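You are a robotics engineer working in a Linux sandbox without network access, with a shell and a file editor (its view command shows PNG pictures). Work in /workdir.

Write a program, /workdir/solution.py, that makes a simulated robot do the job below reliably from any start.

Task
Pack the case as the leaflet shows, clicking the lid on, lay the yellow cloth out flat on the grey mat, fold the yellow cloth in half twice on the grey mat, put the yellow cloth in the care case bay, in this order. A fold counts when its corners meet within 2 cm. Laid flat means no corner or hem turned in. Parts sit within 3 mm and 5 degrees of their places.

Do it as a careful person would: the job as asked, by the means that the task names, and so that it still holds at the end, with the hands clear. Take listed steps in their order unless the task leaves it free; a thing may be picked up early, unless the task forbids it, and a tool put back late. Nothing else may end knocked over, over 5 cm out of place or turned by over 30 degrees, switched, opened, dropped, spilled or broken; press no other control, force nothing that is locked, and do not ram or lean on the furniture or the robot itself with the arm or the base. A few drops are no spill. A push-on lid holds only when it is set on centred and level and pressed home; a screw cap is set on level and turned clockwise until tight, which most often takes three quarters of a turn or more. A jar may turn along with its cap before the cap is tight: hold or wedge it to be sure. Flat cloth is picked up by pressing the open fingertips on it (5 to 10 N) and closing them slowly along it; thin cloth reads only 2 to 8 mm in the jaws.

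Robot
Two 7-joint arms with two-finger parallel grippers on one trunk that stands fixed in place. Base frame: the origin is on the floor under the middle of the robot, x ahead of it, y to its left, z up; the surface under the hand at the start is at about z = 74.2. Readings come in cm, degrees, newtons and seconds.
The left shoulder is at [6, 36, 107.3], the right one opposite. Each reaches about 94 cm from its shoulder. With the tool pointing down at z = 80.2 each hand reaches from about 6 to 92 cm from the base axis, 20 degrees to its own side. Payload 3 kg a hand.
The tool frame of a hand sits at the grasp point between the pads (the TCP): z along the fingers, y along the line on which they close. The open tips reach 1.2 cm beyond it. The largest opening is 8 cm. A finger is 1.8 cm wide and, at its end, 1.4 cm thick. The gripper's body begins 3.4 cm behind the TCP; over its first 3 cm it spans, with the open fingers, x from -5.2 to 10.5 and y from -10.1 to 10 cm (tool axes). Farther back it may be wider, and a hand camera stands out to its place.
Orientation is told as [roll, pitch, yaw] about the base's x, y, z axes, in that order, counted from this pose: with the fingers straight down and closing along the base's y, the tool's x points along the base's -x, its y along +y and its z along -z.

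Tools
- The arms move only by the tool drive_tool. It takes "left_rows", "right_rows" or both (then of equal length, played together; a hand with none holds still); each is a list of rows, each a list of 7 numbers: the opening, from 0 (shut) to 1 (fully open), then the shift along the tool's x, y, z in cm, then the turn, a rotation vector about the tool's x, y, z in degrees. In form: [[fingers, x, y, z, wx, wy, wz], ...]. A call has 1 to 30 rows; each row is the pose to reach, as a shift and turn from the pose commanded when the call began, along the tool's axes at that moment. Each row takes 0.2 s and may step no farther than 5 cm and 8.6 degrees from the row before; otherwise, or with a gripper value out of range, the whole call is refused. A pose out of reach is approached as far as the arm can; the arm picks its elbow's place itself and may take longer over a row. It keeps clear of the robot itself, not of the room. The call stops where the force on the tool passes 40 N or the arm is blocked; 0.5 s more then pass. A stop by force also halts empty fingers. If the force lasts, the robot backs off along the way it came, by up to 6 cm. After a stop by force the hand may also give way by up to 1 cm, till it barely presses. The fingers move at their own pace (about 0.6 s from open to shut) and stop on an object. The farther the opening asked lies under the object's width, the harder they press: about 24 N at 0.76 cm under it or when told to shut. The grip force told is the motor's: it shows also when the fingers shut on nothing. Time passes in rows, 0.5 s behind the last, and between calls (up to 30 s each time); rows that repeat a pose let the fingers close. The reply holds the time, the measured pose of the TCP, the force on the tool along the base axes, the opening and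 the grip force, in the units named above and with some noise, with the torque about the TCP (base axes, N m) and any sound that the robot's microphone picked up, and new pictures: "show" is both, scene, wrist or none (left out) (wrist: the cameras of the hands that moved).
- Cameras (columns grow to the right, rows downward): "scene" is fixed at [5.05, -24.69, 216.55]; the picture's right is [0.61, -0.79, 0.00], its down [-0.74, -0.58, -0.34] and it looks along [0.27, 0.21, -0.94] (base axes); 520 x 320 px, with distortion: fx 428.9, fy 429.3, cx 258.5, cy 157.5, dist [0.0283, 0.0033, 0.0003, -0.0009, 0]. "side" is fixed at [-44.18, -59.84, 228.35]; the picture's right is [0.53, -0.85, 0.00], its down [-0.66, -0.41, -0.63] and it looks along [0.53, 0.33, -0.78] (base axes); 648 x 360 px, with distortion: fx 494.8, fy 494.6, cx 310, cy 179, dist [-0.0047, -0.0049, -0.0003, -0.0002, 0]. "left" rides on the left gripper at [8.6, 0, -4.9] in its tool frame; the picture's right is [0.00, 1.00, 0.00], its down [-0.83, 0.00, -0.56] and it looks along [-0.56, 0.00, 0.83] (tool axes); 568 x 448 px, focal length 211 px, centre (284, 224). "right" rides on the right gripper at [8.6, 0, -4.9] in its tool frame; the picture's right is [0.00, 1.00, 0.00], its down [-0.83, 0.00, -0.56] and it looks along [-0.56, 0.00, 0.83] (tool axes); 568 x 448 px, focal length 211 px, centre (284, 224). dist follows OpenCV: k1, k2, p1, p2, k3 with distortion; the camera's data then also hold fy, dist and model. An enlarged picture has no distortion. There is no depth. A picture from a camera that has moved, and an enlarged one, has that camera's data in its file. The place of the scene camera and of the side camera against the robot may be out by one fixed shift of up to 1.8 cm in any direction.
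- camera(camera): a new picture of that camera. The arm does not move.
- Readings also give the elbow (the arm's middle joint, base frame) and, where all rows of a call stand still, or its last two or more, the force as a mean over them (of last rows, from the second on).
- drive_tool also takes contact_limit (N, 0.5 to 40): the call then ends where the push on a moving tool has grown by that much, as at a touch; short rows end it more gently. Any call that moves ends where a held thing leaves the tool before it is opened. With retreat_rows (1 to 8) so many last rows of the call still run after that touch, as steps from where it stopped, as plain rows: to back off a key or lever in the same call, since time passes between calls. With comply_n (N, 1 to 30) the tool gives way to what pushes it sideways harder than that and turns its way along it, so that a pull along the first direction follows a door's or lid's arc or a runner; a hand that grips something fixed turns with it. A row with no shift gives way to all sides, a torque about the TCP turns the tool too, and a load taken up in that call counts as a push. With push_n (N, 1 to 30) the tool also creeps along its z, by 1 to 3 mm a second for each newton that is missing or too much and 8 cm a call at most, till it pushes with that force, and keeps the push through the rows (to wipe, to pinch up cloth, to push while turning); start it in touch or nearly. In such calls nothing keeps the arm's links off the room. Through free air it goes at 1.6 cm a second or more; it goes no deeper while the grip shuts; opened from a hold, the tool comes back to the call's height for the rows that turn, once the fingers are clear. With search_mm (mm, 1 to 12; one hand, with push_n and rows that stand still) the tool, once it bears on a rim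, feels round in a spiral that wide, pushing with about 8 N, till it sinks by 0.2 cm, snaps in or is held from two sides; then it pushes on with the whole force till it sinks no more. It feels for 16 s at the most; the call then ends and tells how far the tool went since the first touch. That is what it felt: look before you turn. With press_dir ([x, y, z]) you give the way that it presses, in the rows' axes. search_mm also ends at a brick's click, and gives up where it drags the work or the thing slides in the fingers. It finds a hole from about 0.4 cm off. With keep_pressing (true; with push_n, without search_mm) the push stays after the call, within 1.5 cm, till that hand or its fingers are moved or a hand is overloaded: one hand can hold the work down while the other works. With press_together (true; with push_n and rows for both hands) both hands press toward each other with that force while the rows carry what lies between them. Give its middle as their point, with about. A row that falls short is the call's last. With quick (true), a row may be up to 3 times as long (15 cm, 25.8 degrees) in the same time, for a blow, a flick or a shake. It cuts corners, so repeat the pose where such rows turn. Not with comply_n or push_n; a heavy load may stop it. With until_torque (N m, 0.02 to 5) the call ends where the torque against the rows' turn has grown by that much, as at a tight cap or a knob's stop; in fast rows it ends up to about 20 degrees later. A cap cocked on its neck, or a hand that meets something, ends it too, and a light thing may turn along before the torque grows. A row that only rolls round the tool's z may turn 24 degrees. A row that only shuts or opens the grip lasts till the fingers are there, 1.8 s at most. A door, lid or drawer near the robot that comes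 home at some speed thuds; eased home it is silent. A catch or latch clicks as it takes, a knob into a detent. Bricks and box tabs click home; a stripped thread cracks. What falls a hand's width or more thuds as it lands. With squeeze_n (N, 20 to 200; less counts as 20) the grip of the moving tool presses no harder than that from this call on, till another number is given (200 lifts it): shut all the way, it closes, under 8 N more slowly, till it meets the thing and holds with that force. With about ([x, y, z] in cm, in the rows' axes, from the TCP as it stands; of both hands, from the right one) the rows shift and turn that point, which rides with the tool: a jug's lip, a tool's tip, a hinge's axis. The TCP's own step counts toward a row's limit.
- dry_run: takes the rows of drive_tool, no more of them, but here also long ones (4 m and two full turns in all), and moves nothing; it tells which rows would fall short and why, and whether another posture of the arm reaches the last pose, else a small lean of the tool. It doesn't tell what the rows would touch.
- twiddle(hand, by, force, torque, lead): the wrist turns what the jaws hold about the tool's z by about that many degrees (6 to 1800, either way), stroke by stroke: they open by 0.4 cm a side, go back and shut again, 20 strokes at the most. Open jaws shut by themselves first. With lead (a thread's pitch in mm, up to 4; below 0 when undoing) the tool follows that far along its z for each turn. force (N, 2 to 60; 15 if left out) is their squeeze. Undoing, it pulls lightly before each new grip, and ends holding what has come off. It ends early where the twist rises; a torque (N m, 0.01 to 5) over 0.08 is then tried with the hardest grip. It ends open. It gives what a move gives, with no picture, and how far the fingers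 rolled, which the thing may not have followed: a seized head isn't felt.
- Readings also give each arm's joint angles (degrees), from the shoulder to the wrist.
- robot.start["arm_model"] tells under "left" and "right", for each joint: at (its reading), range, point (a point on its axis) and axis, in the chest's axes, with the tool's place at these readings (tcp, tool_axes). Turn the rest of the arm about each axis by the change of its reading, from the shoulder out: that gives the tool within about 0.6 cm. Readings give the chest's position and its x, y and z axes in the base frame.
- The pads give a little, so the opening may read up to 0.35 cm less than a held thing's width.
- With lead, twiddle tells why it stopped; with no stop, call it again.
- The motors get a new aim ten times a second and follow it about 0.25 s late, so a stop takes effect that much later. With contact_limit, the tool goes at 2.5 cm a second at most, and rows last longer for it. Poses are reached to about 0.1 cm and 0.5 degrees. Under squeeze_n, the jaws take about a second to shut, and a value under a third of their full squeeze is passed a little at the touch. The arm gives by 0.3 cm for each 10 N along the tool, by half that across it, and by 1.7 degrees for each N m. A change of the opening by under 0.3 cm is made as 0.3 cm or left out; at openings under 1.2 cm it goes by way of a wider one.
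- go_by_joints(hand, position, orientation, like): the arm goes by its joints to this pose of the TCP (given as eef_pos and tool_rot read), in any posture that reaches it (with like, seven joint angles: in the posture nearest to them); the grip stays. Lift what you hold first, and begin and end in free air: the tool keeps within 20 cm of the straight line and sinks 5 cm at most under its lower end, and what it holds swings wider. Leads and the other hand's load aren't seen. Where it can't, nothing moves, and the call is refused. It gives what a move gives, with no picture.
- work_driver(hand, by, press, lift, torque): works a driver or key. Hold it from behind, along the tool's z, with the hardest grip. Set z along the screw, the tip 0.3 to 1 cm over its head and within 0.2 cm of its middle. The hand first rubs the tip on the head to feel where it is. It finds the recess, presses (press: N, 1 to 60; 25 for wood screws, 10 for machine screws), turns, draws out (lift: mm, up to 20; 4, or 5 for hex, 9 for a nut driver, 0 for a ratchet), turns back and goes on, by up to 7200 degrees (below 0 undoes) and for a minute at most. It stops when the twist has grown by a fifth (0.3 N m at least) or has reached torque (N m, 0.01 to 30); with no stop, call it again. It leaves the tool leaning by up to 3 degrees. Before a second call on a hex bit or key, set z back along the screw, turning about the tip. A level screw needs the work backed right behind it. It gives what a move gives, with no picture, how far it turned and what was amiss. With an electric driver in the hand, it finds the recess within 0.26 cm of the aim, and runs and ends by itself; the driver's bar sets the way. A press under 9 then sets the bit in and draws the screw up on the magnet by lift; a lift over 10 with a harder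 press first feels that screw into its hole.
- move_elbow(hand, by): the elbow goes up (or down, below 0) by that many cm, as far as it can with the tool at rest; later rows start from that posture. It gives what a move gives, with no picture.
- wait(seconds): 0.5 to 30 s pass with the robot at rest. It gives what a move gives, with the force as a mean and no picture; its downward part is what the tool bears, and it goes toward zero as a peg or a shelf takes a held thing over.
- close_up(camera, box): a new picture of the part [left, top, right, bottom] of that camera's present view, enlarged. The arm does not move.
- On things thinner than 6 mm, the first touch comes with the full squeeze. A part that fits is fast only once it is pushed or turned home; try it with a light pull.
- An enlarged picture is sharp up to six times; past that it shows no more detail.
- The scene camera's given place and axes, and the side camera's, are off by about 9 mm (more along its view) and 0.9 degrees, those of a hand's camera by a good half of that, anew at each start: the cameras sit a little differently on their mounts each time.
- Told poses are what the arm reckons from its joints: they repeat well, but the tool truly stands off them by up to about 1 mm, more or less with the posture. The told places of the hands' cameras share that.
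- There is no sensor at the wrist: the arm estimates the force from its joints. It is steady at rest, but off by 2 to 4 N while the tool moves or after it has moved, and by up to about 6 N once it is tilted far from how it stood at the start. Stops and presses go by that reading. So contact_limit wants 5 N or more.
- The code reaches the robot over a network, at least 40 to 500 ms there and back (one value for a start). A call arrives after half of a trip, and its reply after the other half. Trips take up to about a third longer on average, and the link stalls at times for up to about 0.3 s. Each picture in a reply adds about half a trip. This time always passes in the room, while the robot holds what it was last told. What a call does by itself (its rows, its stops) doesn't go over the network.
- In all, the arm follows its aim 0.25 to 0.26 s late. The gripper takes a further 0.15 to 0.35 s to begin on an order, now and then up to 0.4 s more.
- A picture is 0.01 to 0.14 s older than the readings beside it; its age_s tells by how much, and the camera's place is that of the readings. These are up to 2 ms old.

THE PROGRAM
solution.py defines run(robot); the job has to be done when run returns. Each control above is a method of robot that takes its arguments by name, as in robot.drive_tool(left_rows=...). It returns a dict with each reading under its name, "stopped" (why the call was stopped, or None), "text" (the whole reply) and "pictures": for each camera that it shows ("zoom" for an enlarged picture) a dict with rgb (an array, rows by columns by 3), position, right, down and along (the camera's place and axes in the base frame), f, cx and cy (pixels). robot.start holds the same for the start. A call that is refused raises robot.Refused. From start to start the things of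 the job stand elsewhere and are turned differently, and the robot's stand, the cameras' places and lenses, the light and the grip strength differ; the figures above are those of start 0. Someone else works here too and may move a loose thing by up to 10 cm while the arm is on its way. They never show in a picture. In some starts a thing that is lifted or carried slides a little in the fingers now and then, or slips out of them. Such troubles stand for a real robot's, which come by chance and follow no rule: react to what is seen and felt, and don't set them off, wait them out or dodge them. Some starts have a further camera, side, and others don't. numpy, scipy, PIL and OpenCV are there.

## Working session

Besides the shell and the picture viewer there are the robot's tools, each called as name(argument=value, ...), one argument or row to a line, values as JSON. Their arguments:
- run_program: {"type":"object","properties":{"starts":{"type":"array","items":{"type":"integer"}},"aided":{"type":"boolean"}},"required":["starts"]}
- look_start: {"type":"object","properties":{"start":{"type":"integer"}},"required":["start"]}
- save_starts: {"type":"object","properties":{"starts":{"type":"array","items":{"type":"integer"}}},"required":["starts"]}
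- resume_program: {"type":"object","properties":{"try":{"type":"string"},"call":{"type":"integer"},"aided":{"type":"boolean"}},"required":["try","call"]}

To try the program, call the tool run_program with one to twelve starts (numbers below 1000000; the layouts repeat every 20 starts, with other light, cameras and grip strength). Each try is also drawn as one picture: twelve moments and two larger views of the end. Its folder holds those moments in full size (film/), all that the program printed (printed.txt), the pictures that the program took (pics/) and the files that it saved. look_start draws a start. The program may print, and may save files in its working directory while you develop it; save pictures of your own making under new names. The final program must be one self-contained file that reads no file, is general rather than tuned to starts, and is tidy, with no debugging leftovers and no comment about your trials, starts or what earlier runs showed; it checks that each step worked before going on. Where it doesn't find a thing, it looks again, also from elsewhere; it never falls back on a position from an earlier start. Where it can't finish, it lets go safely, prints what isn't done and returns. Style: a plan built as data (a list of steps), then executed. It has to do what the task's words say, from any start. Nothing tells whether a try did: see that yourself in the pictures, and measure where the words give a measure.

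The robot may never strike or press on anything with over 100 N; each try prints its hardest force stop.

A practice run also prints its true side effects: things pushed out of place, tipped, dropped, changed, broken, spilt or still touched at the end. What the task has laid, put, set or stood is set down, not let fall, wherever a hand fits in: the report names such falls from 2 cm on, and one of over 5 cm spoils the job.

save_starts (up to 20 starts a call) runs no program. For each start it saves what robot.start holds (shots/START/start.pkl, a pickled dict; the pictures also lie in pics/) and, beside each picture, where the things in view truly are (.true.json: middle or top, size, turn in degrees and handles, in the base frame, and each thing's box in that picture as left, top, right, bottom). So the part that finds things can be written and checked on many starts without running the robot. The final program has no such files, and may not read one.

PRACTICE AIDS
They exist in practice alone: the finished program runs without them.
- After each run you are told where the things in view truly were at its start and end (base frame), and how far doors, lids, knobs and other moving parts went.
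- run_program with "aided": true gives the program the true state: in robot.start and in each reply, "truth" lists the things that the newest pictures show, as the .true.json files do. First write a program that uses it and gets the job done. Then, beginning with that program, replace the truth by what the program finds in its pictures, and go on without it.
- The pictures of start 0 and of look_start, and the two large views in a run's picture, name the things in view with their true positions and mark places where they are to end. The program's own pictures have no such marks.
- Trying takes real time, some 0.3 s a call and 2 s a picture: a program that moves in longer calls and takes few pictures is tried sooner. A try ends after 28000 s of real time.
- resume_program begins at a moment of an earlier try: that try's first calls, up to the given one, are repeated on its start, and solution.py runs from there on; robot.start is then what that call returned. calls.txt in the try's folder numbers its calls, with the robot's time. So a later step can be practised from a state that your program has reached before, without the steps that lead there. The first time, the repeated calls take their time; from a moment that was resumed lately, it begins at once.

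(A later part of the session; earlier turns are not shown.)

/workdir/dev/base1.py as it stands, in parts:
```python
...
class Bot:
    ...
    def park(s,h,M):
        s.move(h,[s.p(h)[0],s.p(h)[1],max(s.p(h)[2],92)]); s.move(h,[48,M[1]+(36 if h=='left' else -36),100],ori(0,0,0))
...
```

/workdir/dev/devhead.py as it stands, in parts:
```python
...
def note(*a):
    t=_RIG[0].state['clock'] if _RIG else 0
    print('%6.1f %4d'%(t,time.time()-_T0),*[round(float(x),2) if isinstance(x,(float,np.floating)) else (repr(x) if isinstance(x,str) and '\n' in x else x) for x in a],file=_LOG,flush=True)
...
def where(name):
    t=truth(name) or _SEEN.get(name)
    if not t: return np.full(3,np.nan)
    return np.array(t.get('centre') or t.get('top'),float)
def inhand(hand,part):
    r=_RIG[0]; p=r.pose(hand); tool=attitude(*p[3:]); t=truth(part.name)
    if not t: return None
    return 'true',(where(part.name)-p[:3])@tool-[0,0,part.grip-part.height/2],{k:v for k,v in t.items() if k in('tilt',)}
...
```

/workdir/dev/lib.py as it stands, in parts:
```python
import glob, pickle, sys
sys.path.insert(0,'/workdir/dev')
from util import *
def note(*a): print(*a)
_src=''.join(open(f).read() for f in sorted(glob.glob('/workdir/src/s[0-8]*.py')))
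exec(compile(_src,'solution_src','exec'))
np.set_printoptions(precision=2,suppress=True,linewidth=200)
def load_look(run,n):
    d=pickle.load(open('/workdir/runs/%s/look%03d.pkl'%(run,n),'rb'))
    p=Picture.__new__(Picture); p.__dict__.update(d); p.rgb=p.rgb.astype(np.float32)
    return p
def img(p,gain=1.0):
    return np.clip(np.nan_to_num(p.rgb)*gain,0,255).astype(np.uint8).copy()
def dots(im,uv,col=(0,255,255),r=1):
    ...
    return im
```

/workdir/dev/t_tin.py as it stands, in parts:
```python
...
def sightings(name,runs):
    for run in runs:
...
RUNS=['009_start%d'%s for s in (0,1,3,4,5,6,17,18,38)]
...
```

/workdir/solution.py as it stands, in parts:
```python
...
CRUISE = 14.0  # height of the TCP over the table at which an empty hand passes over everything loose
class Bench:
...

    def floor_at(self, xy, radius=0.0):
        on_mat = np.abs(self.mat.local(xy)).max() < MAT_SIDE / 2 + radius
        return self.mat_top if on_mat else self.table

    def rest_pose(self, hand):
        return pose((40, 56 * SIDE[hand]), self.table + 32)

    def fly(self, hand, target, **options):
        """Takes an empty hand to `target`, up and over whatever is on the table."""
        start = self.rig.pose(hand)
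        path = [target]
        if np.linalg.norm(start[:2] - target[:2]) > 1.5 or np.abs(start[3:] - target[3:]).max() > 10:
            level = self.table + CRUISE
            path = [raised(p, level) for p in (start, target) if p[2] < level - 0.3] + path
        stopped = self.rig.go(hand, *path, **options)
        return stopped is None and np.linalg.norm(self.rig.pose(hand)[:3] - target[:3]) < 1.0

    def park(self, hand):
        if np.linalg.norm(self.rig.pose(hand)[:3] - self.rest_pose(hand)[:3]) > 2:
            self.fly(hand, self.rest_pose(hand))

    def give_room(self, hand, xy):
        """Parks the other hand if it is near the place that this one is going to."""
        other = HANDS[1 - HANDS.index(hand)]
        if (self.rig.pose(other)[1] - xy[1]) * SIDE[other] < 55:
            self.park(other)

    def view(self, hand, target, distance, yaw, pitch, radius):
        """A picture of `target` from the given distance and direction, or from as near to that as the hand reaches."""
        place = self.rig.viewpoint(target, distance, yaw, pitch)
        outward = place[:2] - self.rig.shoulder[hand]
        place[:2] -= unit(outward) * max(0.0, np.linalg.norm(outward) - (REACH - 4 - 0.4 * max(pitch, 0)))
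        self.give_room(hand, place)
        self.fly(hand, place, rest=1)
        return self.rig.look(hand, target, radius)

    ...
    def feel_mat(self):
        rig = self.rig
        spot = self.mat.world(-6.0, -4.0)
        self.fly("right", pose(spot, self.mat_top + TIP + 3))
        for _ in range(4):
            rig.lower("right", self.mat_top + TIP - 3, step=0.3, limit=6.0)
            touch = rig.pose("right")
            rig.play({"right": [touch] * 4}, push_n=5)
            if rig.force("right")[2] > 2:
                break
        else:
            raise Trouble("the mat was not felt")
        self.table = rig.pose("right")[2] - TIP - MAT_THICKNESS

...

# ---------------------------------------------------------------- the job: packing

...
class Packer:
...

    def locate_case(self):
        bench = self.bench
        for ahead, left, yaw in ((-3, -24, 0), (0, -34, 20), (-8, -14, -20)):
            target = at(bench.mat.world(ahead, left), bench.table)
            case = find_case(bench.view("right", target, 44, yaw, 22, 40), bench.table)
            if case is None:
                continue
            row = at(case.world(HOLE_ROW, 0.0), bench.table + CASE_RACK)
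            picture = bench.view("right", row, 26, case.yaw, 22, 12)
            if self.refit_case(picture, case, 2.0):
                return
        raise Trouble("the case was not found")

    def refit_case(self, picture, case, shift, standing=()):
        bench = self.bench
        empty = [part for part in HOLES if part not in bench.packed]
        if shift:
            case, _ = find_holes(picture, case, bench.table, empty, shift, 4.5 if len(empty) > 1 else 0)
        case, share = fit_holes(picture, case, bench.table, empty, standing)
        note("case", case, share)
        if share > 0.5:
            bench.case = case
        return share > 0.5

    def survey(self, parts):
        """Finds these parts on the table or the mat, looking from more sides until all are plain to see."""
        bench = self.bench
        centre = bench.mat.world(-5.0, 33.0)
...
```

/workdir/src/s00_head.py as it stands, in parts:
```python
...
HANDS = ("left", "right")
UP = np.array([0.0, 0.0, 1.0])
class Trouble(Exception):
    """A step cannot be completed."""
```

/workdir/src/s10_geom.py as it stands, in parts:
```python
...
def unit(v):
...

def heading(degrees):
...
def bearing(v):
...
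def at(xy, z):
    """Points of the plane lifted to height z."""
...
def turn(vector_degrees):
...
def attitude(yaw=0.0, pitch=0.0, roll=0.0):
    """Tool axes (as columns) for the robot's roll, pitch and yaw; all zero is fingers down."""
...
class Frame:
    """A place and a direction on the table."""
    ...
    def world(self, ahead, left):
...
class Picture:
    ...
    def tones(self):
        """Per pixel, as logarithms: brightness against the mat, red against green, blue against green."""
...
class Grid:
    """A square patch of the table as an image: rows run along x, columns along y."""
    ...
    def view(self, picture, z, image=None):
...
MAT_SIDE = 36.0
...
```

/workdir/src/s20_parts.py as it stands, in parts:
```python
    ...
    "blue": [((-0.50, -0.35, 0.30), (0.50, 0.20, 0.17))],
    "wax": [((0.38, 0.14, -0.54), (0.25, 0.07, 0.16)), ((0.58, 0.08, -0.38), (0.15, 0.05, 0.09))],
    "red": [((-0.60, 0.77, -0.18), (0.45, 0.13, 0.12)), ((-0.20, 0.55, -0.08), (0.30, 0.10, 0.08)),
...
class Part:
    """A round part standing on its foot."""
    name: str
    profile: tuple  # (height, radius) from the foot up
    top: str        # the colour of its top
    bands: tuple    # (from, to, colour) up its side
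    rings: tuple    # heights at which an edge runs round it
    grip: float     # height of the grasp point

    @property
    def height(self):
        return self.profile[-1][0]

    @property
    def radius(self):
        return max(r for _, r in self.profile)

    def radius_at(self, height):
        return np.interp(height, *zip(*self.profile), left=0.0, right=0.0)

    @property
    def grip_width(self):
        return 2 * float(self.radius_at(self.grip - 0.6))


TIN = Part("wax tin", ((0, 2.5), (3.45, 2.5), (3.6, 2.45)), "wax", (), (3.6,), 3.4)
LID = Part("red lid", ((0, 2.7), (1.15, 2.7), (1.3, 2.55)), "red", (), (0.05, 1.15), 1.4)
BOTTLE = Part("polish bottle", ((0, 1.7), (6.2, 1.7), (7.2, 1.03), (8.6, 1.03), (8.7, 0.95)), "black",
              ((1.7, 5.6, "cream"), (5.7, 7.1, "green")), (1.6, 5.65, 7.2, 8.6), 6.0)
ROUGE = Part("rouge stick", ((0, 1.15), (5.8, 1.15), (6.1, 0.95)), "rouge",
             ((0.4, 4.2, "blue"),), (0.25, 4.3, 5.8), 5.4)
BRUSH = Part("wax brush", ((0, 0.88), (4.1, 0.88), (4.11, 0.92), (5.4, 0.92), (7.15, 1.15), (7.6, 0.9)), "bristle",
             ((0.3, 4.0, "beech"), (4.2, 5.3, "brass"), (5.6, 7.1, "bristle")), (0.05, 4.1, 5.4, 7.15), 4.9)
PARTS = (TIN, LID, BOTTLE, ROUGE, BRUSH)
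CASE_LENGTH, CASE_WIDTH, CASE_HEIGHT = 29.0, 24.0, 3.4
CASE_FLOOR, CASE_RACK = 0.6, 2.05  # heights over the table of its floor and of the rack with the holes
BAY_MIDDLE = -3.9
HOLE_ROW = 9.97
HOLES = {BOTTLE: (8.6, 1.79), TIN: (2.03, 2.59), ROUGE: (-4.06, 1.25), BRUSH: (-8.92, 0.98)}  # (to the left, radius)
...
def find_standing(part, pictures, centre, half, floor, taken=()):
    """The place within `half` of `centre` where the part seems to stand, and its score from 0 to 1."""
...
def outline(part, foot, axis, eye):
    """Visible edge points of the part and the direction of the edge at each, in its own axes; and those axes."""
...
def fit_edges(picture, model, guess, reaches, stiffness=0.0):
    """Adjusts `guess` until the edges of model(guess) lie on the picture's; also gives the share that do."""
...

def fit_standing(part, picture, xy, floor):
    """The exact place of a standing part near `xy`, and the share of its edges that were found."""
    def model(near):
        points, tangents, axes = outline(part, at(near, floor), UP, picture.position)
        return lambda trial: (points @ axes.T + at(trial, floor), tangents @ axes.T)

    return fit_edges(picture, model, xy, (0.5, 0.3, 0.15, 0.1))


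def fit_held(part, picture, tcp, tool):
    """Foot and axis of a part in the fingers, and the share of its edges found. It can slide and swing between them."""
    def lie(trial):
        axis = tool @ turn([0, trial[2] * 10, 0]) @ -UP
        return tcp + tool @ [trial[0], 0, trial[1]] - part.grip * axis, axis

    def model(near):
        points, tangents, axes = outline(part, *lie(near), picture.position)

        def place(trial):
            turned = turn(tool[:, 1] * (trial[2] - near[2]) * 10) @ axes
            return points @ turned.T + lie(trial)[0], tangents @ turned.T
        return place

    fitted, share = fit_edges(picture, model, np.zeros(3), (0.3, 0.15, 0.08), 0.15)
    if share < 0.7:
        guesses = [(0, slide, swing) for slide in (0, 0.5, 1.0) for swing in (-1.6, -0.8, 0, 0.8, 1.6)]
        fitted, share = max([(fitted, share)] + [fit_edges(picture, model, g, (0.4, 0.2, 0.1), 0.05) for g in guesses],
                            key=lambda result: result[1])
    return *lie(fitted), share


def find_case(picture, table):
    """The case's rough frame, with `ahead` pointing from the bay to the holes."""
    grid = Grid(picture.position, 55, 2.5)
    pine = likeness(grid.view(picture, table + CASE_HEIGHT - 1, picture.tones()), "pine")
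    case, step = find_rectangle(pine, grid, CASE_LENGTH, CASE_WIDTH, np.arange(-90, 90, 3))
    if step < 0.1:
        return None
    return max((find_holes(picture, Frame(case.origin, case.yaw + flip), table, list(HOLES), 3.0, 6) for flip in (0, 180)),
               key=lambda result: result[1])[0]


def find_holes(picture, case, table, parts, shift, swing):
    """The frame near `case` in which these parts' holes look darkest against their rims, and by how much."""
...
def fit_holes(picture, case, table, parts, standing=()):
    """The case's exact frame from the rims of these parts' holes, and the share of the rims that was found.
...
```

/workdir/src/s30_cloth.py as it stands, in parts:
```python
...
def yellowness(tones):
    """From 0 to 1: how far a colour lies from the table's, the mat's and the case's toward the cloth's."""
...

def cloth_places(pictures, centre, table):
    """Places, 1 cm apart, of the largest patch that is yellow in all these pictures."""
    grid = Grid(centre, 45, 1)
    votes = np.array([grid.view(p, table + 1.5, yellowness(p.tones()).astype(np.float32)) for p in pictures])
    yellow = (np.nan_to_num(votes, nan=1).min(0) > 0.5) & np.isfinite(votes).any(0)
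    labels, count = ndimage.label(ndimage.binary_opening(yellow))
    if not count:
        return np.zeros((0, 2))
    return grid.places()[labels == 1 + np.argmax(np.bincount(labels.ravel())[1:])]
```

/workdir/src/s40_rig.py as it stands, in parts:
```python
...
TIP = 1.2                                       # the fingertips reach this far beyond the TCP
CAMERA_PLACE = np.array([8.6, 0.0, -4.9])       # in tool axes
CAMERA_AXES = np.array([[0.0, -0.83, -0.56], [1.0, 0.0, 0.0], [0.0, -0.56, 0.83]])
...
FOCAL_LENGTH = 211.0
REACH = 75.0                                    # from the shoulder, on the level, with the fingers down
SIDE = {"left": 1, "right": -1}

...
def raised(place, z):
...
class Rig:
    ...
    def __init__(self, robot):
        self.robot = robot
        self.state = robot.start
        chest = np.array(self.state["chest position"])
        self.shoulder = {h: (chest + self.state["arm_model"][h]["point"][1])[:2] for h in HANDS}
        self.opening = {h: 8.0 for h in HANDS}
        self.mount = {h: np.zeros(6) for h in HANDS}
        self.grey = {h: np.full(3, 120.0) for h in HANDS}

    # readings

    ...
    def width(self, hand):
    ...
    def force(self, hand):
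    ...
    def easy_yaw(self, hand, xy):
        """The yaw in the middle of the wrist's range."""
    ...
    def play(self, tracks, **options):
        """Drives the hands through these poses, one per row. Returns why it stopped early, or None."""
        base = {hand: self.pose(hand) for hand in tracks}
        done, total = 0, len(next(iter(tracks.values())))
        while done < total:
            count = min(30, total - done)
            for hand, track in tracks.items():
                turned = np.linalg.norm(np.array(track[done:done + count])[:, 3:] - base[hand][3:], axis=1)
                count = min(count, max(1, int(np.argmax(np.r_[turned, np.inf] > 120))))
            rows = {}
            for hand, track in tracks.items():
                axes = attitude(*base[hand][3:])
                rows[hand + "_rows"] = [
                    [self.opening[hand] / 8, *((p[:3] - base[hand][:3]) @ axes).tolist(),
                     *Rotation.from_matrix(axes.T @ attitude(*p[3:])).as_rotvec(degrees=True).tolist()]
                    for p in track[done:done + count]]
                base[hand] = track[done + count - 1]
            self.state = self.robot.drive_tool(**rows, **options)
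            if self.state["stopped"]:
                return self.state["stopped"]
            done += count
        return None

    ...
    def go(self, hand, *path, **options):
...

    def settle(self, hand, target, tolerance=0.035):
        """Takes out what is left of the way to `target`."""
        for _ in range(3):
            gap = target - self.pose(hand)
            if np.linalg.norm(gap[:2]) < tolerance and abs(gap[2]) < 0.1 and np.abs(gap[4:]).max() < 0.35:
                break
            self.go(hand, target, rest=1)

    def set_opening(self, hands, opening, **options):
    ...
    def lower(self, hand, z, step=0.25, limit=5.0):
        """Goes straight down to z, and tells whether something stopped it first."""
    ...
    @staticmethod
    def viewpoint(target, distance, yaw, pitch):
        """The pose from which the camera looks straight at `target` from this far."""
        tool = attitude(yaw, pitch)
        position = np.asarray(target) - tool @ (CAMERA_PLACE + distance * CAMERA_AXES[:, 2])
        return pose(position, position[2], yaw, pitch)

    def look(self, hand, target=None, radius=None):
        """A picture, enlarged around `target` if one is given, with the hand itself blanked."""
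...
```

View /workdir/v/a.png

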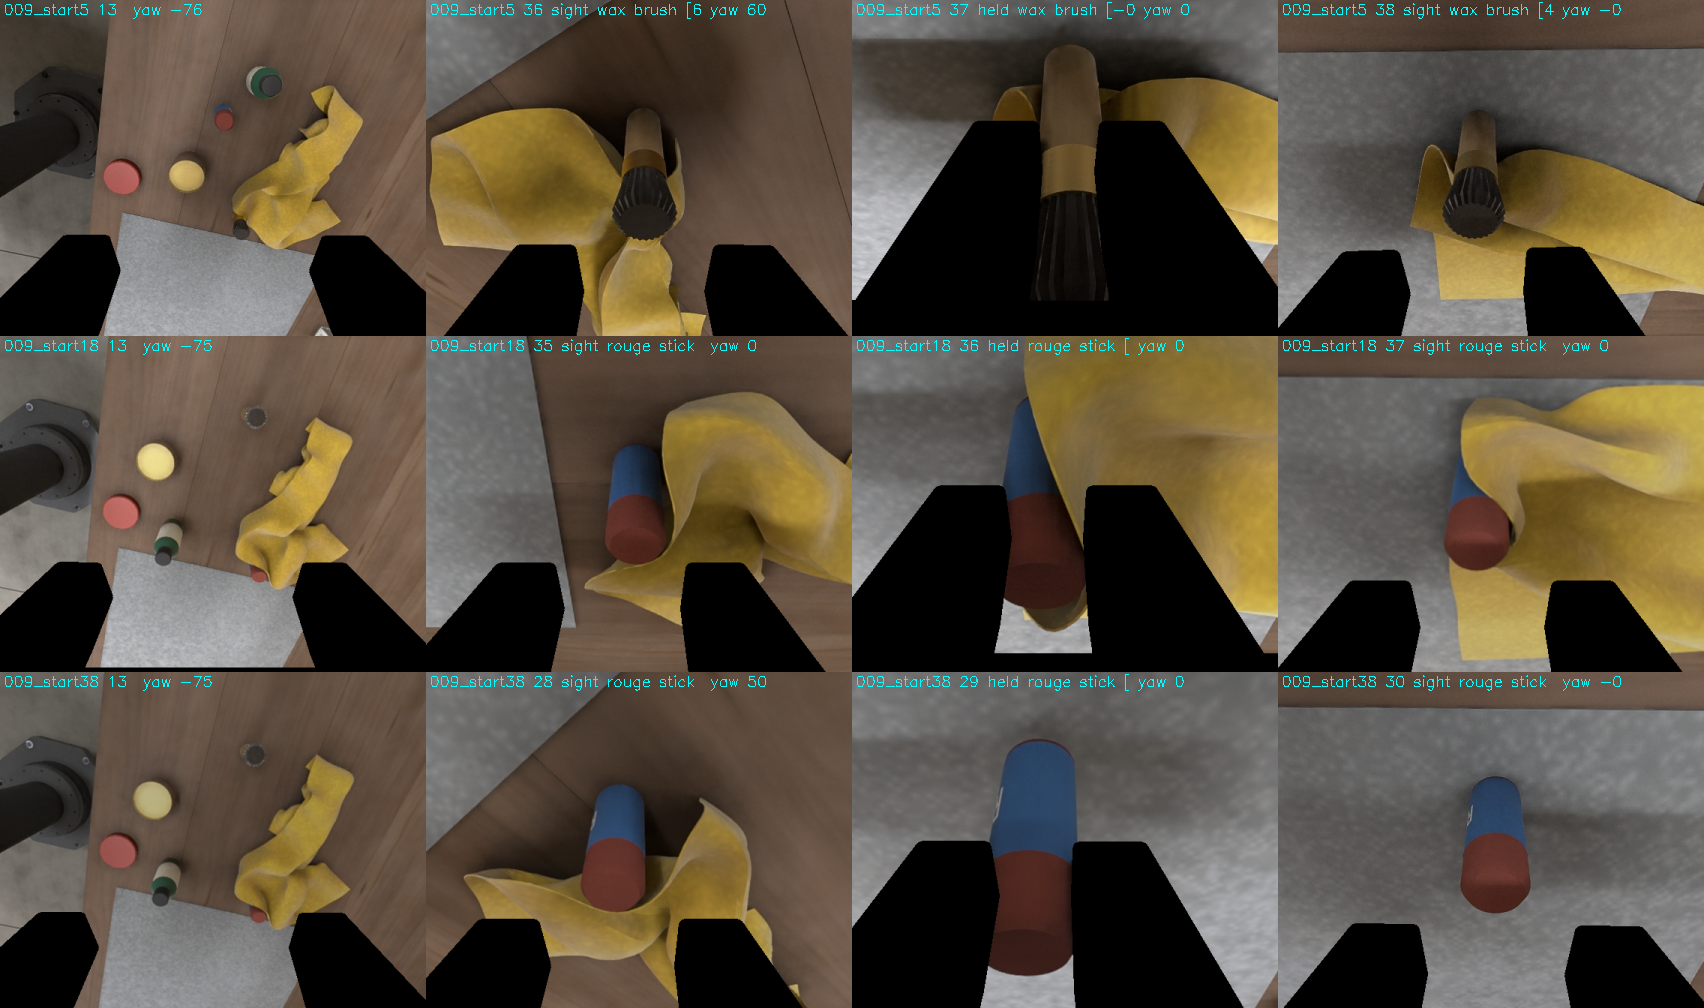

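```bash
cd /workdir && python3 - <<'EOF'
p='src/s20_parts.py'; s=open(p).read()
a=s.index('def fit_standing'); b=s.index('def find_case')
s=s[:a]+'''def fit_standing(part, picture, xy, floor):
    """The exact place of a standing part near `xy`, and the share of its edges that were found."""
    def model(near):
        points, tangents, axes = outline(part, at(near, floor), UP, picture.position)
        return lambda trial: (points @ axes.T + at(trial, floor), tangents @ axes.T)

    away = unit(xy - picture.position[:2])
    return max((fit_edges(picture, model, xy + shift * away, (0.4, 0.25, 0.15, 0.1)) for shift in (0, 0.5, 1.0, -0.5)),
               key=lambda result: result[1])


def fit_held(part, picture, foot, tcp, across):
    """Foot and axis of a part that was gripped upright at `foot` and may have slid or swung about `across` since."""
    ahead = np.cross(across, UP)

    def lie(trial):
        swing = turn(across * trial[2] * 10)
        return tcp + swing @ (foot - tcp - trial[1] * UP) + trial[0] * ahead, swing @ UP

    def model(near):
        points, tangents, axes = outline(part, *lie(near), picture.position)

        def place(trial):
            turned = turn(across * (trial[2] - near[2]) * 10) @ axes
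            return points @ turned.T + lie(trial)[0], tangents @ turned.T
        return place

    unmoved = fit_edges(picture, model, np.zeros(3), (0.15, 0.08), 0.5)[1]
    if unmoved < 0.55:
        for swings in ((0,), (-1.5, -0.7, 0.7, 1.5)):
            fits = [fit_edges(picture, model, (0, slide, swing), (0.25, 0.15, 0.08), np.array([0.6, 0.05, 0.6]))
                    for slide in (0.3, 0.7, 1.1, 1.5) for swing in swings]
            fitted, share = max(fits, key=lambda result: result[1])
            note("refit", unmoved, fitted, share)
            if share > max(0.6, unmoved + 0.2):
                return lie(fitted)
    return foot, UP


'''+s[b:]
s=s.replace('''((0.58, 0.08, -0.38), (0.15, 0.05, 0.09))],''','''((0.58, 0.08, -0.38), (0.15, 0.05, 0.09)),
            ((-0.15, 0.22, -0.68), (0.22, 0.06, 0.12))],''') if 0 else s
s=s.replace('''    @property
    def grip_width(self):
        return 2 * float(self.radius_at(self.grip - 0.6))
''','''    def width_at(self, grip):
        """The width between the pads, gripped at this height."""
        return 2 * float(self.radius_at(np.arange(grip - 1.0, grip + 0.5, 0.05)).max())
''')
open(p,'w').write(s)

p='src/s30_cloth.py'; s=open(p).read()
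s=s.replace('''def cloth_places(pictures, centre, table):
    """Places, 1 cm apart, of the largest patch that is yellow in all these pictures."""
    grid = Grid(centre, 45, 1)
    votes = np.array([grid.view(p, table + 1.5, yellowness(p.tones()).astype(np.float32)) for p in pictures])
    yellow = (np.nan_to_num(votes, nan=1).min(0) > 0.5) & np.isfinite(votes).any(0)
    labels, count = ndimage.label(ndimage.binary_opening(yellow))''','''def cloth_places(pictures, centre, z):
    """Places at height z, half a cm apart, of the largest patch that is yellow in all these pictures."""
    grid = Grid(centre, 50, 2)
    votes = np.array([grid.view(p, z, yellowness(p.tones()).astype(np.float32)) for p in pictures])
    yellow = (np.nan_to_num(votes, nan=1).min(0) > 0.5) & np.isfinite(votes).any(0)
    labels, count = ndimage.label(ndimage.binary_opening(yellow))''')
open(p,'w').write(s)

p='src/s40_rig.py'; s=open(p).read()
s=s.replace('''REACH = 75.0                                    # from the shoulder, on the level, with the fingers down
''','''NEAREST, REACH = 31.5, 76.0                     # from the shoulder, on the level, with the fingers down
WRIST = 20.7                                    # from the TCP back to the wrist
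''')
s=s.replace('''    # moves

''','''    def lean(self, hand, xy, yaw):
        """The least pitch at which the hand reaches this place with this yaw; 90 if none does."""
        distance = self.stretch(hand, xy)
        shift = np.clip(distance, NEAREST, REACH) - distance
        outward = heading(yaw) @ unit(np.asarray(xy[:2]) - self.shoulder[hand])
        return float(np.degrees(np.arcsin(shift / WRIST / outward))) if abs(shift) < WRIST * abs(outward) else 90.0 * bool(shift)

    # moves

''')
s=s.replace('''            if self.state["stopped"]:
                return self.state["stopped"]
            done += count
''','''            short = [key for key in self.state if "out of reach" in key]
            if self.state["stopped"] or short:
                return self.state["stopped"] or short[0]
            done += count
''')
s=s.replace('''    def settle(self''','''    def unwind(self, hand, target):
        """Goes by the joints to a pose in free air, into the posture with the elbow up."""
        azimuth = bearing(target[:2] - self.shoulder[hand])
        like = [-SIDE[hand] * azimuth, 0, 0, 125, 0, 55, SIDE[hand] * (target[3] - azimuth)]
        try:
            self.state = self.robot.go_by_joints(hand=hand, position=target[:3].tolist(),
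                                                 orientation=target[:2:-1].tolist(), like=like)
        except self.robot.Refused:
            pass

    def twisted(self, hand):
        joints = self.state[hand + "_joint angles"]
        return abs(joints[4]) > 35 or abs(joints[2] * np.sin(np.radians(joints[1]))) > 20

    def settle(self''')
open(p,'w').write(s)

p='src/s50_pack.py'; s=open(p).read()
a=s.index('# ---------------------------------------------------------------- the job: packing')
open('src/s45_bench.py','w').write(s[:a])
EOF
cat > src/s50_pack.py <<'EOF'
# ---------------------------------------------------------------- the job: packing

def gap_to_box(local, radius, xs, ys):
    """Distance on the level from a disc to a box."""
    out = np.maximum([xs[0] - local[0], ys[0] - local[1]], [local[0] - xs[1], local[1] - ys[1]])
    return np.linalg.norm(np.maximum(out, 0)) + min(out.max(), 0) - radius


def gaps_to(places, points):
    """For each place, the distance on the level to the nearest of these points."""
    places = np.asarray(places, float)[..., None, :2]
    return np.linalg.norm(places - np.asarray(points)[:, :2], axis=-1).min(-1, initial=99.0)


@dataclass
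class Hold:
    """A part in a hand. It is upright at this `pitch`, with its foot `depth` below the TCP and `ahead` of it."""
    hand: str
    part: Part
    depth: float
    pitch: float
    ahead: float = 0.0

    def pose(self, foot, yaw):
        """The pose of the hand that puts the part's foot there."""
        return pose(foot[:2] - self.ahead * heading(yaw), foot[2] + self.depth, yaw, self.pitch)

    def foot(self, place):
        return at(place[:2] + self.ahead * heading(place[3]), place[2] - self.depth)


class Packer:
    """Puts the parts into the case. The right hand serves the case; the left hands parts over by way of the mat."""

    def __init__(self, bench):
        self.bench, self.rig = bench, bench.rig

    # looking

    def loose(self):
        return [part for part in PARTS if part not in self.bench.packed]

    def survey(self):
        """Finds the parts that are not packed yet, looking from more sides until all are plain to see."""
        bench = self.bench
        pictures = []
        views = (("left", -4, 34, 0), ("left", -6, 30, -75), ("right", -6, -6, 40), ("right", -4, -28, 0),
                 ("left", -10, 38, 40), ("left", 4, 30, -130), ("right", -4, -14, -30))
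        for hand, ahead, left, yaw in views:
            pictures.append(bench.view(hand, at(bench.mat.world(ahead, left), bench.table), 38, yaw, 12, 25))
            if len(pictures) < 2:
                continue
            bench.heap = cloth_places(pictures, bench.mat.world(0.0, 25.0), bench.table + 1.5)
            known = {part: bench.seat(part) for part in bench.packed}
            for part in sorted(self.loose(), key=(LID, TIN, BOTTLE, ROUGE, BRUSH).index):
                xy, score = find_standing(part, pictures, bench.mat.world(-2.0, 5.0), 55, bench.table, known.items())
                note("survey", part.name, xy, score)
                if score > 0.38:
                    known[part] = at(xy, bench.floor_at(xy, part.radius))
            bench.feet = known
            if len(known) == len(PARTS):
                return
        raise Trouble("not found standing: " + ", ".join(part.name for part in PARTS if part not in bench.feet))

    def sight(self, hand, part, foot, reach=4.0):
        """The exact place of a part that stands within `reach` of `foot`, or None."""
        picture = self.rig.look(hand, foot + UP * part.height / 2, 3 + part.height / 3 + reach / 2)
        xy, score = find_standing(part, [picture], foot, reach, foot[2])
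        if score < 0.22:
            note("sight", part.name, "none", score)
            return None
        xy, share = fit_standing(part, picture, xy, foot[2])
        note("sight", part.name, xy, score, share, "err", xy - where(part.name)[:2])
        return xy if share > 0.55 else None

    def touches_cloth(self, hand, part):
        """Whether the cloth stands against the part. Where it may, a look from straight above tells."""
        bench = self.bench
        foot = bench.feet[part]
        if gaps_to(foot, bench.heap) > part.radius + 3.5:
            return False
        yaw = bearing(foot[:2] - self.rig.shoulder[hand])
        picture = bench.view(hand, foot + UP * 3, 24, yaw, 15 if self.rig.stretch(hand, foot) > 55 else 30, 18,
                             straight_down=True)
        heap = cloth_places([picture], foot, bench.table + 3)
        bench.heap = np.r_[bench.heap[gaps_to(bench.heap, [foot]) > 8],
                           heap[np.abs(gaps_to(heap, [foot]) - part.radius - 4.2) < 4]]
        note("cloth gap", part.name, gaps_to(foot, bench.heap) - part.radius)
        return gaps_to(foot, bench.heap) < part.radius + 1.2

    # planning

    def clearances(self, part, xy, yaw, opening):
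        """How far the hand, holding `part` at xy, keeps from each other part."""
        level = self.bench.floor_at(xy, part.radius) + part.grip
        gaps = {}
        for other, foot in self.bench.feet.items():
            if other is part:
                continue
            local = Frame(np.asarray(xy[:2]), yaw).local(foot)
            above = foot[2] + other.height - level
            side = opening / 2 + np.interp(above, [0, 3.4], [1.5, 2.8])
            gaps[other] = gap_to_box(local, other.radius, (-1.1, 1.1), (-side, side)) if above > -TIP - 0.3 else 9.0
            if above > 3.4 - 0.5:
                gaps[other] = min(gaps[other], gap_to_box(local, other.radius, (-10.5, 5.2), (-10.1, 10.1)))
        return gaps

    def best_yaw(self, hand, part, xy):
        """The best yaw for handling the part at xy, and the parts that are in the way even so."""
        bench = self.bench
        opening = 2 * part.radius + 1.8
        soft = np.r_[bench.heap, bench.case_walls()]
        choices = []
        for yaw in np.arange(-270.0, 270.0, 10.0):
            lean = abs(self.rig.lean(hand, xy, yaw))
            if abs(yaw - self.rig.easy_yaw(hand, xy)) > 135:
                continue
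            gaps = self.clearances(part, xy, yaw, opening)
            blockers = [other for other, gap in gaps.items() if gap < 0.7]
            ahead, aside = np.abs(Frame(np.asarray(xy[:2]), yaw).local(soft) + [0, 0]).T
            under_fingers = np.sum((ahead < 1.5) * np.interp(aside, [part.radius + 0.8, opening / 2 + 2.2], [0.6, 0]))
            under_body = np.sum((ahead < 8) & (aside < 9))
            cost = (10 * len(blockers) - min([2.5, *gaps.values()]) + under_fingers + 0.002 * under_body
                    + abs(yaw) / 150 + (lean / 5) ** 2)
            choices.append((cost, yaw, blockers))
        return min(choices, key=lambda choice: choice[0])[1:]

    def free_spot(self, hold):
        """A place on the mat within reach of both the holding hand and the right one, clear of other things."""
        bench, rig, part = self.bench, self.rig, hold.part
        spots = bench.mat.world(*np.meshgrid(np.arange(-14, 14.1, 2), np.arange(-14, 14.1, 2))).reshape(-1, 2)
        merit = 2 * np.minimum(gaps_to(spots, bench.heap), 9) + 2 * np.minimum(gaps_to(spots, bench.case_walls()), 12)
        for hand in {hold.hand, "right"}:
            stretch = rig.stretch(hand, spots)
            merit -= 3 * np.abs(stretch - np.clip(stretch, NEAREST + 5, REACH - 3))
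        for other, foot in bench.feet.items():
            if other is not part:
                distance = gaps_to(spots, [foot])
                merit += 3 * np.minimum(distance, 8) + (abs(other.height - part.height) > 2.4) * np.minimum(distance, 17)
        shared = spots[np.argmin(np.maximum(*(rig.stretch(hand, spots) for hand in HANDS)))]
        away = gaps_to(spots, [shared])
        merit += 0.8 * np.minimum(away, 17) if part.height > 5 and LID not in bench.packed else -0.05 * away
        return spots[np.argmax(merit - 0.02 * gaps_to(spots, [bench.feet[part]]))]

    def carry_levels(self, hold, places):
        """For each place, the height of the TCP at which the part and the hand clear everything there."""
        bench, part = self.bench, hold.part
        things = [([foot], other.radius, foot[2] + other.height) for other, foot in bench.feet.items() if other is not part]
        things += [(bench.case_walls(), 0.5, bench.table + CASE_HEIGHT), (bench.heap, 0.5, bench.table + 6.5)]
        levels = np.full(len(places), bench.mat_top + 1.8 + hold.depth)
        for points, radius, top in things:
            gaps = gaps_to(places, points) - radius
            levels = np.maximum(levels, np.select([gaps < part.radius + 1.2, gaps < part.radius + 4.0, gaps < 16],
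                                                  [top + 1.5 + hold.depth, top + 1.2 + TIP, top + 1.5 - 3.4]))
        return levels

    # handling

    def pick(self, hand, part, high):
        """Takes hold of the part where it stands, by its very top if `high`. None if that did not work."""
        bench, rig = self.bench, self.rig
        foot = bench.feet[part]
        yaw, _ = self.best_yaw(hand, part, foot)
        hold = Hold(hand, part, max(part.grip, part.height - 0.1) if high else part.grip,
                    np.clip(rig.lean(hand, foot, yaw), -15, 20))
        bench.give_room(hand, foot)
        rig.opening[hand] = min(8.0, 2 * part.radius + (0.9 if high else 1.8))
        tallest = max(f[2] + p.height for p, f in bench.feet.items() if np.linalg.norm(f[:2] - foot[:2]) < 17)
        hover = max(foot[2] + part.height + 3.5, tallest - 1.0, foot[2] + 8.0)
        bench.fly(hand, raised(hold.pose(foot, yaw), hover), rest=1)
        xy = self.sight(hand, part, foot)
        if xy is None:
            return None
        moved = np.linalg.norm(xy - foot[:2]) > 1.0
        bench.feet[part] = foot = at(xy, bench.floor_at(xy, part.radius))
        if moved:
            return None
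        grasp = hold.pose(foot, yaw)
        rig.go(hand, raised(grasp, hover), raised(grasp, foot[2] + part.height + TIP + 0.6), step=2.0)
        rig.go(hand, grasp, step=0.5, contact_limit=8)
        if rig.pose(hand)[2] > grasp[2] + 0.4:
            note("blocked", rig.pose(hand), grasp, rig.force(hand))
            rig.go(hand, raised(rig.pose(hand), hover), step=2.0)
            return None
        rig.settle(hand, grasp, 0.06)
        rig.set_opening([hand], 0)
        note("gripped", part.name, rig.width(hand), rig.pose(hand) - grasp, grasp[3:], inhand(hand, part))
        if abs(rig.width(hand) - part.width_at(hold.depth) + 0.1) > 0.4:
            self.let_go(hold)
            return None
        return hold

    def let_go(self, hold):
        rig, hand, part = self.rig, hold.hand, hold.part
        rig.set_opening([hand], max(rig.width(hand), part.width_at(hold.depth)) + 0.7)
        rig.opening[hand] = max(rig.opening[hand], 2 * part.radius + 0.6)
        place = rig.pose(hand)
        clear = place[2] + part.height - hold.depth + TIP + 0.5
        rig.go(hand, raised(place, clear), raised(place, max(clear + 2.0, self.bench.table + 10)), step=1.5, rest=1)

    def holds(self, hold):
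        return self.rig.width(hold.hand) > hold.part.width_at(hold.depth) - 0.8

    def carry(self, hold, target):
        """Takes the held part to the pose `target`, no higher than is needed. False if it got lost on the way."""
        rig, hand = self.rig, hold.hand
        start = rig.pose(hand)
        path = np.linspace(start, target, 2 + int(np.linalg.norm(target[:2] - start[:2])))
        apart = np.linalg.norm(path[:, None, :2] - path[:, :2], axis=-1)
        path[:, 2] = (self.carry_levels(hold, path) - 0.8 * np.maximum(apart - 2.5, 0)).max(1)
        stopped = rig.go(hand, path[0], step=1.5, smooth=True) or rig.go(hand, *path, target, step=2.0, smooth=True, rest=1)
        if stopped:
            note("carry", stopped, rig.width(hand), rig.pose(hand), inhand(hand, hold.part))
            rig.play({hand: [rig.pose(hand)] * 3})
        if stopped and self.holds(hold):
            stopped = rig.go(hand, raised(rig.pose(hand), path[:, 2].max() + 3), raised(target, path[:, 2].max() + 3),
                             target, step=2.0, rest=1)
        if not self.holds(hold):
            rig.go(hand, raised(rig.pose(hand), self.bench.table + CRUISE + 3), step=2.0)
            return False
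        if stopped:
            raise Trouble(f"the way with the {hold.part.name} is blocked")
        return self.check_hold(hold)

    def check_hold(self, hold):
        """Looks how the part sits in the fingers, and corrects `hold` if it has slid."""
        place = self.rig.pose(hold.hand)
        gripped = hold.foot(place)
        picture = self.rig.look(hold.hand, gripped + UP * hold.part.height / 2, max(4.5, hold.part.height * 0.6))
        across = at(heading(place[3] + 90), 0.0)
        foot, axis = fit_held(hold.part, picture, gripped, place[:3], across)
        swing = float(np.degrees(np.arcsin(np.cross(UP, axis) @ across)))
        swing *= abs(swing) > 2.5
        offset = turn(-across * swing) @ (foot - place[:3])
        hold.pitch, hold.depth, hold.ahead = hold.pitch - swing, -offset[2], offset[:2] @ heading(place[3])
        note("held", hold.part.name, hold.depth - hold.part.grip, hold.ahead, swing, inhand(hold.hand, hold.part))
        return True

    def set_down(self, hold):
        """Stands the held part on a free spot of the mat. False if it got lost on the way."""
        bench, rig, hand = self.bench, self.rig, hold.hand
        spot = at(self.free_spot(hold), bench.mat_top)
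        yaw, _ = self.best_yaw(hand, hold.part, spot)
        bench.give_room(hand, spot)
        if not self.carry(hold, hold.pose(spot + UP * 1.8, yaw)):
            return False
        rig.go(hand, hold.pose(spot + UP * 0.6, yaw), step=0.6)
        rig.lower(hand, spot[2] + hold.depth - 0.4, step=0.15)
        self.let_go(hold)
        bench.feet[hold.part] = spot
        return True

    def fetch(self, part):
        """Gets the part into the right hand, first moving aside whatever stands in the way."""
        bench, rig = self.bench, self.rig
        wanted = [part]
        for _ in range(16):
            current = wanted[-1]
            foot = bench.feet[current]
            hand = "right" if rig.stretch("right", foot) < REACH else "left"
            tangled = self.touches_cloth(hand, current)
            blockers = [other for other in self.best_yaw(hand, current, foot)[1]
                        if other not in wanted and other not in bench.packed]
            if blockers:
                wanted.append(max(blockers, key=lambda other: other.height))
                continue
            hold = self.pick(hand, current, tangled)
            if hold and current is part and hand == "right" and not tangled:
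                return hold
            moved = hold and self.set_down(hold)
            if moved and current is not part:
                wanted.pop()
            if tangled or not moved and (hold or bench.feet[current] is foot):
                self.survey()
        raise Trouble(f"the {part.name} could not be picked up")

    def line_up(self, hold):
        """Brings the held part next to its seat and takes the case's exact place. False if the part got lost."""
        bench, part = self.bench, hold.part
        for _ in range(3):
            hover = bench.table + (CASE_FLOOR + TIN.height + 1.8 if part is LID else CASE_HEIGHT + 1.5)
            beyond = at(bench.seat(part)[:2] + 2.5 * heading(bench.case.yaw), hover)
            if not self.carry(hold, hold.pose(beyond, bench.case.yaw)):
                return False
            standing = [(part, hold.foot(self.rig.pose("right")))] + [(p, bench.seat(p)) for p in bench.packed]
            picture = self.rig.look("right", at(bench.seat(part), bench.table + CASE_RACK), 10.0)
            if bench.refit_case(picture, bench.case, 0, standing) or bench.refit_case(picture, bench.case, 1.5, standing):
                return True
            self.rig.go("right", raised(self.rig.pose("right"), bench.table + CRUISE + hold.depth + 3), step=2.0)
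            bench.locate_case()
        raise Trouble("the holes of the case were not seen")

    def over_seat(self, hold, height):
        """Holds the part this high over its seat, and gives the pose of the hand with the part seated."""
        rig = self.rig
        seated = hold.pose(self.bench.seat(hold.part), self.bench.case.yaw)
        above = raised(seated, seated[2] + height)
        rig.go("right", raised(seated, max(rig.pose("right")[2], above[2])), above, step=0.8, rest=1)
        rig.settle("right", above)
        return seated

    def insert(self, hold):
        """Lowers the held part into its hole, feeling for it if it meets the rim. False if it does not go in."""
        rig = self.rig
        seated = self.over_seat(hold, CASE_RACK - CASE_FLOOR + 0.5)
        for _ in range(3):
            rig.lower("right", seated[2] - 0.4, step=0.2)
            note("lowered", rig.pose("right") - seated, rig.force("right"))
            if rig.pose("right")[2] < seated[2] + 0.7:
                self.let_go(hold)
                return True
            rig.play({"right": [rig.pose("right")] * 3}, push_n=5, search_mm=3)
            note("searched", rig.pose("right") - seated, rig.force("right"))
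        return False

    def click_on(self, hold):
        """Sets the held lid on the tin and presses it home. True once it has been heard to snap."""
        rig = self.rig
        seated = self.over_seat(hold, LID.height + 0.4)
        rig.heard.clear()
        rig.lower("right", seated[2] - 0.4, step=0.15)
        note("lowered", rig.pose("right") - seated, rig.force("right"))
        rig.play({"right": [rig.pose("right")] * 8}, push_n=15)
        note("pushed", rig.pose("right") - seated, rig.force("right"))
        self.let_go(hold)
        top = self.bench.seat(LID) + UP * LID.height
        touch = pose(top, top[2] + TIP, seated[3])
        rig.opening["right"] = 1.5
        for _ in range(3):
            rig.go("right", raised(touch, rig.pose("right")[2]), raised(touch, touch[2] + 1.2), step=2.0, rest=1)
            rig.lower("right", touch[2] - 0.5, step=0.2)
            rig.play({"right": [rig.pose("right")] * 10}, push_n=30)
            proud = rig.pose("right")[2] - touch[2]
            note("pressed", proud, rig.force("right"), rig.heard)
            rig.go("right", raised(rig.pose("right"), self.bench.table + 10), step=1.5, rest=1)
            if any("snap" in sound or "click" in sound for sound in rig.heard):
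                return True
        return proud < 0.15

    def pack(self, part):
        """Puts one part in its place and sees that it is there."""
        bench = self.bench
        for _ in range(7):
            hold = self.fetch(part)
            if self.line_up(hold):
                placed = self.click_on(hold) if part is LID else self.insert(hold)
                if placed:
                    xy = self.sight("right", part, bench.seat(part), 1.0)
                    note("seated", part.name, None if xy is None else xy - bench.seat(part)[:2])
                    if xy is not None and np.linalg.norm(xy - bench.seat(part)[:2]) < 0.6:
                        bench.feet[part] = bench.seat(part)
                        bench.packed.append(part)
                        return
                elif part is not LID and self.set_down(hold):
                    bench.locate_case()
            self.survey()
        raise Trouble(f"the {part.name} did not go into its place")
EOF
python3 - <<'EOF'
p='/workdir/src/s45_bench.py'; s=open(p).read()
s=s.replace('''    def floor_at(self, xy, radius=0.0):
        on_mat = np.abs(self.mat.local(xy)).max() < MAT_SIDE / 2 + radius
        return self.mat_top if on_mat else self.table
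''','''    def floor_at(self, xy, radius=0.0):
        if self.case and (np.abs(self.case.local(xy)) < [CASE_LENGTH / 2, CASE_WIDTH / 2]).all():
            return self.table + (CASE_RACK if self.case.local(xy)[0] > RACK_EDGE else CASE_FLOOR)
        return self.mat_top if np.abs(self.mat.local(xy)).max() < MAT_SIDE / 2 + radius else self.table

    def case_walls(self):
        """Places, half a cm apart, along the walls of the case and of its bay."""
        along, across = np.arange(-CASE_LENGTH / 2, CASE_LENGTH / 2, 0.5), np.arange(-CASE_WIDTH / 2, CASE_WIDTH / 2, 0.5)
        return np.concatenate([self.case.world(along, side * CASE_WIDTH / 2) for side in (1, -1)]
                              + [self.case.world(a, across) for a in (-CASE_LENGTH / 2, RACK_EDGE, CASE_LENGTH / 2)])

    def seat(self, part):
        """Where the part's foot belongs."""
        if part is LID:
            return self.seat(TIN) + UP * (TIN.height + 0.35 - LID.height)
        return at(self.case.world(HOLE_ROW, HOLES[part][0]), self.table + CASE_FLOOR)
''')
s=s.replace('''        stopped = self.rig.go(hand, *path, **options)
        return stopped is None and np.linalg.norm(self.rig.pose(hand)[:3] - target[:3]) < 1.0
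''','''        stopped = self.rig.go(hand, *path, **options)
        if stopped or self.rig.twisted(hand):
            note("untwist", stopped, self.rig.state[hand + "_joint angles"])
            self.park(HANDS[1 - HANDS.index(hand)])
            outward = target[:2] - self.rig.shoulder[hand]
            neutral = pose(self.rig.shoulder[hand] + 48 * unit(outward), self.table + 30, target[3])
            self.rig.go(hand, raised(self.rig.pose(hand), neutral[2]))
            self.rig.unwind(hand, neutral)
            stopped = self.rig.go(hand, raised(target, max(target[2], self.table + CRUISE)), target, **options)
        return not stopped
''')
s=s.replace('''        if np.linalg.norm(self.rig.pose(hand)[:3] - self.rest_pose(hand)[:3]) > 2:
            self.fly(hand, self.rest_pose(hand))
''','''        start, rest = self.rig.pose(hand), self.rest_pose(hand)
        if np.linalg.norm(start[:3] - rest[:3]) > 2:
            self.rig.go(hand, raised(start, max(start[2], self.table + CRUISE)), rest)
''')
s=s.replace('''yaw, pitch, radius):
        """A picture of `target` from the given distance and direction, or from as near to that as the hand reaches."""
        place = self.rig.viewpoint(target, distance, yaw, pitch)
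        outward = place[:2] - self.rig.shoulder[hand]
        place[:2] -= unit(outward) * max(0.0, np.linalg.norm(outward) - (REACH - 4 - 0.4 * max(pitch, 0)))
''','''yaw, pitch, radius, straight_down=False):
        """A picture of `target` from the given distance and direction, or from as near to that as the hand reaches."""
        place = self.rig.viewpoint(target, distance, yaw, pitch, straight_down)
        outward = place[:2] + WRIST * np.sin(np.radians(pitch)) * heading(yaw) - self.rig.shoulder[hand]
        length = np.linalg.norm(outward)
        place[:2] += unit(outward) * (np.clip(length, NEAREST + 1, REACH - 2) - length)
''')
s=s.replace('''rig.lower("right", self.mat_top + TIP - 3, step=0.3, limit=6.0)''','''rig.lower("right", self.mat_top + TIP - 3, step=0.2, limit=6.0)''')
s=s.rstrip('\n')+'''

    def locate_case(self):
        for ahead, left, yaw in ((-3, -24, 0), (0, -34, 20), (-8, -14, -20)):
            target = at(self.mat.world(ahead, left), self.table)
            case = find_case(self.view("right", target, 44, yaw, 22, 40), self.table)
            if case is None:
                continue
            row = at(case.world(HOLE_ROW, 0.0), self.table + CASE_RACK)
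            if self.refit_case(self.view("right", row, 26, case.yaw, 22, 12), case, 2.0):
                return
        raise Trouble("the case was not found")

    def refit_case(self, picture, case, shift, standing=()):
        """Takes the exact place of the case from its empty holes, if it lies within `shift` of `case`."""
        empty = [part for part in HOLES if part not in self.packed]
        if shift:
            case, _ = find_holes(picture, case, self.table, empty, shift, 4.5 if len(empty) > 1 else 0)
        case, share = fit_holes(picture, case, self.table, empty, standing)
        note("case", case, share, "err", case.origin - where("pine care case")[:2])
        if share > 0.5:
            self.case = case
            self.feet.update({part: self.seat(part) for part in self.packed})
        return share > 0.5


'''
open(p,'w').write(s)
p='/workdir/src/s40_rig.py'; s=open(p).read()
s=s.replace('''    def viewpoint(target, distance, yaw, pitch):
        """The pose from which the camera looks straight at `target` from this far."""
        tool = attitude(yaw, pitch)
        position = np.asarray(target) - tool @ (CAMERA_PLACE + distance * CAMERA_AXES[:, 2])
''','''    def viewpoint(target, distance, yaw, pitch, straight_down=False):
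        """The pose that has the camera this far from `target`: facing it, or right above it."""
        tool = attitude(yaw, pitch)
        position = np.asarray(target) - tool @ CAMERA_PLACE + distance * (UP if straight_down else -tool @ CAMERA_AXES[:, 2])
''')
s=s.replace('''        self.grey = {h: np.full(3, 120.0) for h in HANDS}
''','''        self.grey = {h: np.full(3, 120.0) for h in HANDS}
        self.heard = []
''')
s=s.replace('''            short = [key''','''            if self.state.get("heard"):
                self.heard.append(str(self.state["heard"]))
            short = [key''')
open(p,'w').write(s)
p='/workdir/src/s20_parts.py'; s=open(p).read()
s=s.replace('''BAY_MIDDLE = -3.9
''','''BAY_MIDDLE, RACK_EDGE = -3.9, 6.2
''')
open(p,'w').write(s)
EOF
cat > dev/t_tin2.py <<'EOF'
__name__='x'; exec(open('/workdir/dev/t_tin.py').read())
for part in PARTS:
    out=[]
    for run,p,t,b in sightings(part.name,RUNS):
        c=np.array(t['centre']); z=t['foot_top_z'][0]
        xy,score=find_standing(part,[p],c,3,z); xy,share=fit_standing(part,p,xy,z); out.append((np.linalg.norm(xy-c[:2]),score,share))
    out=np.array(out); print(part.name,len(out),'err',np.sort(out[:,0])[-5:],'score',np.sort(out[:,1])[:5],'share',np.sort(out[:,2])[:5])
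EOF
python3 dev/t_tin2.py; for s in 1 6; do grep -h "case Frame" runs/009_start$s/log.txt | sed 's/.*) //' | tr '\n' ' '; done; grep -h "case Frame" runs/009_start*/log.txt | sed 's/.*) //' | sort | head -12 | tr '\n' ' '
```

```text
wax tin 27 err [0.14 0.14 0.16 0.17 4.01] score [0.   0.29 0.33 0.34 0.35] share [0.   0.56 0.76 0.83 0.85]
red lid 21 err [0.09 0.11 0.11 0.13 0.16] score [0.38 0.4  0.49 0.55 0.57] share [0.64 0.79 0.85 0.88 0.93]
polish bottle 26 err [0.12 0.13 0.14 0.15 0.16] score [0.42 0.53 0.61 0.62 0.64] share [0.69 0.74 0.76 0.79 0.79]
rouge stick 24 err [0.12 0.14 0.15 0.15 0.16] score [0.43 0.47 0.54 0.54 0.62] share [0.73 0.73 0.74 0.75 0.75]
wax brush 24 err [0.14 0.15 0.16 0.18 0.22] score [0.31 0.41 0.43 0.47 0.49] share [0.64 0.64 0.66 0.66 0.68]
0.81 0.49 0.49 0.74 0.69 0.97 0.95 0.6 0.63 0.77 0.93 1.0 0.49 0.49 0.52 0.53 0.54 0.54 0.56 0.58 0.58 0.58 0.59 0.59 
```

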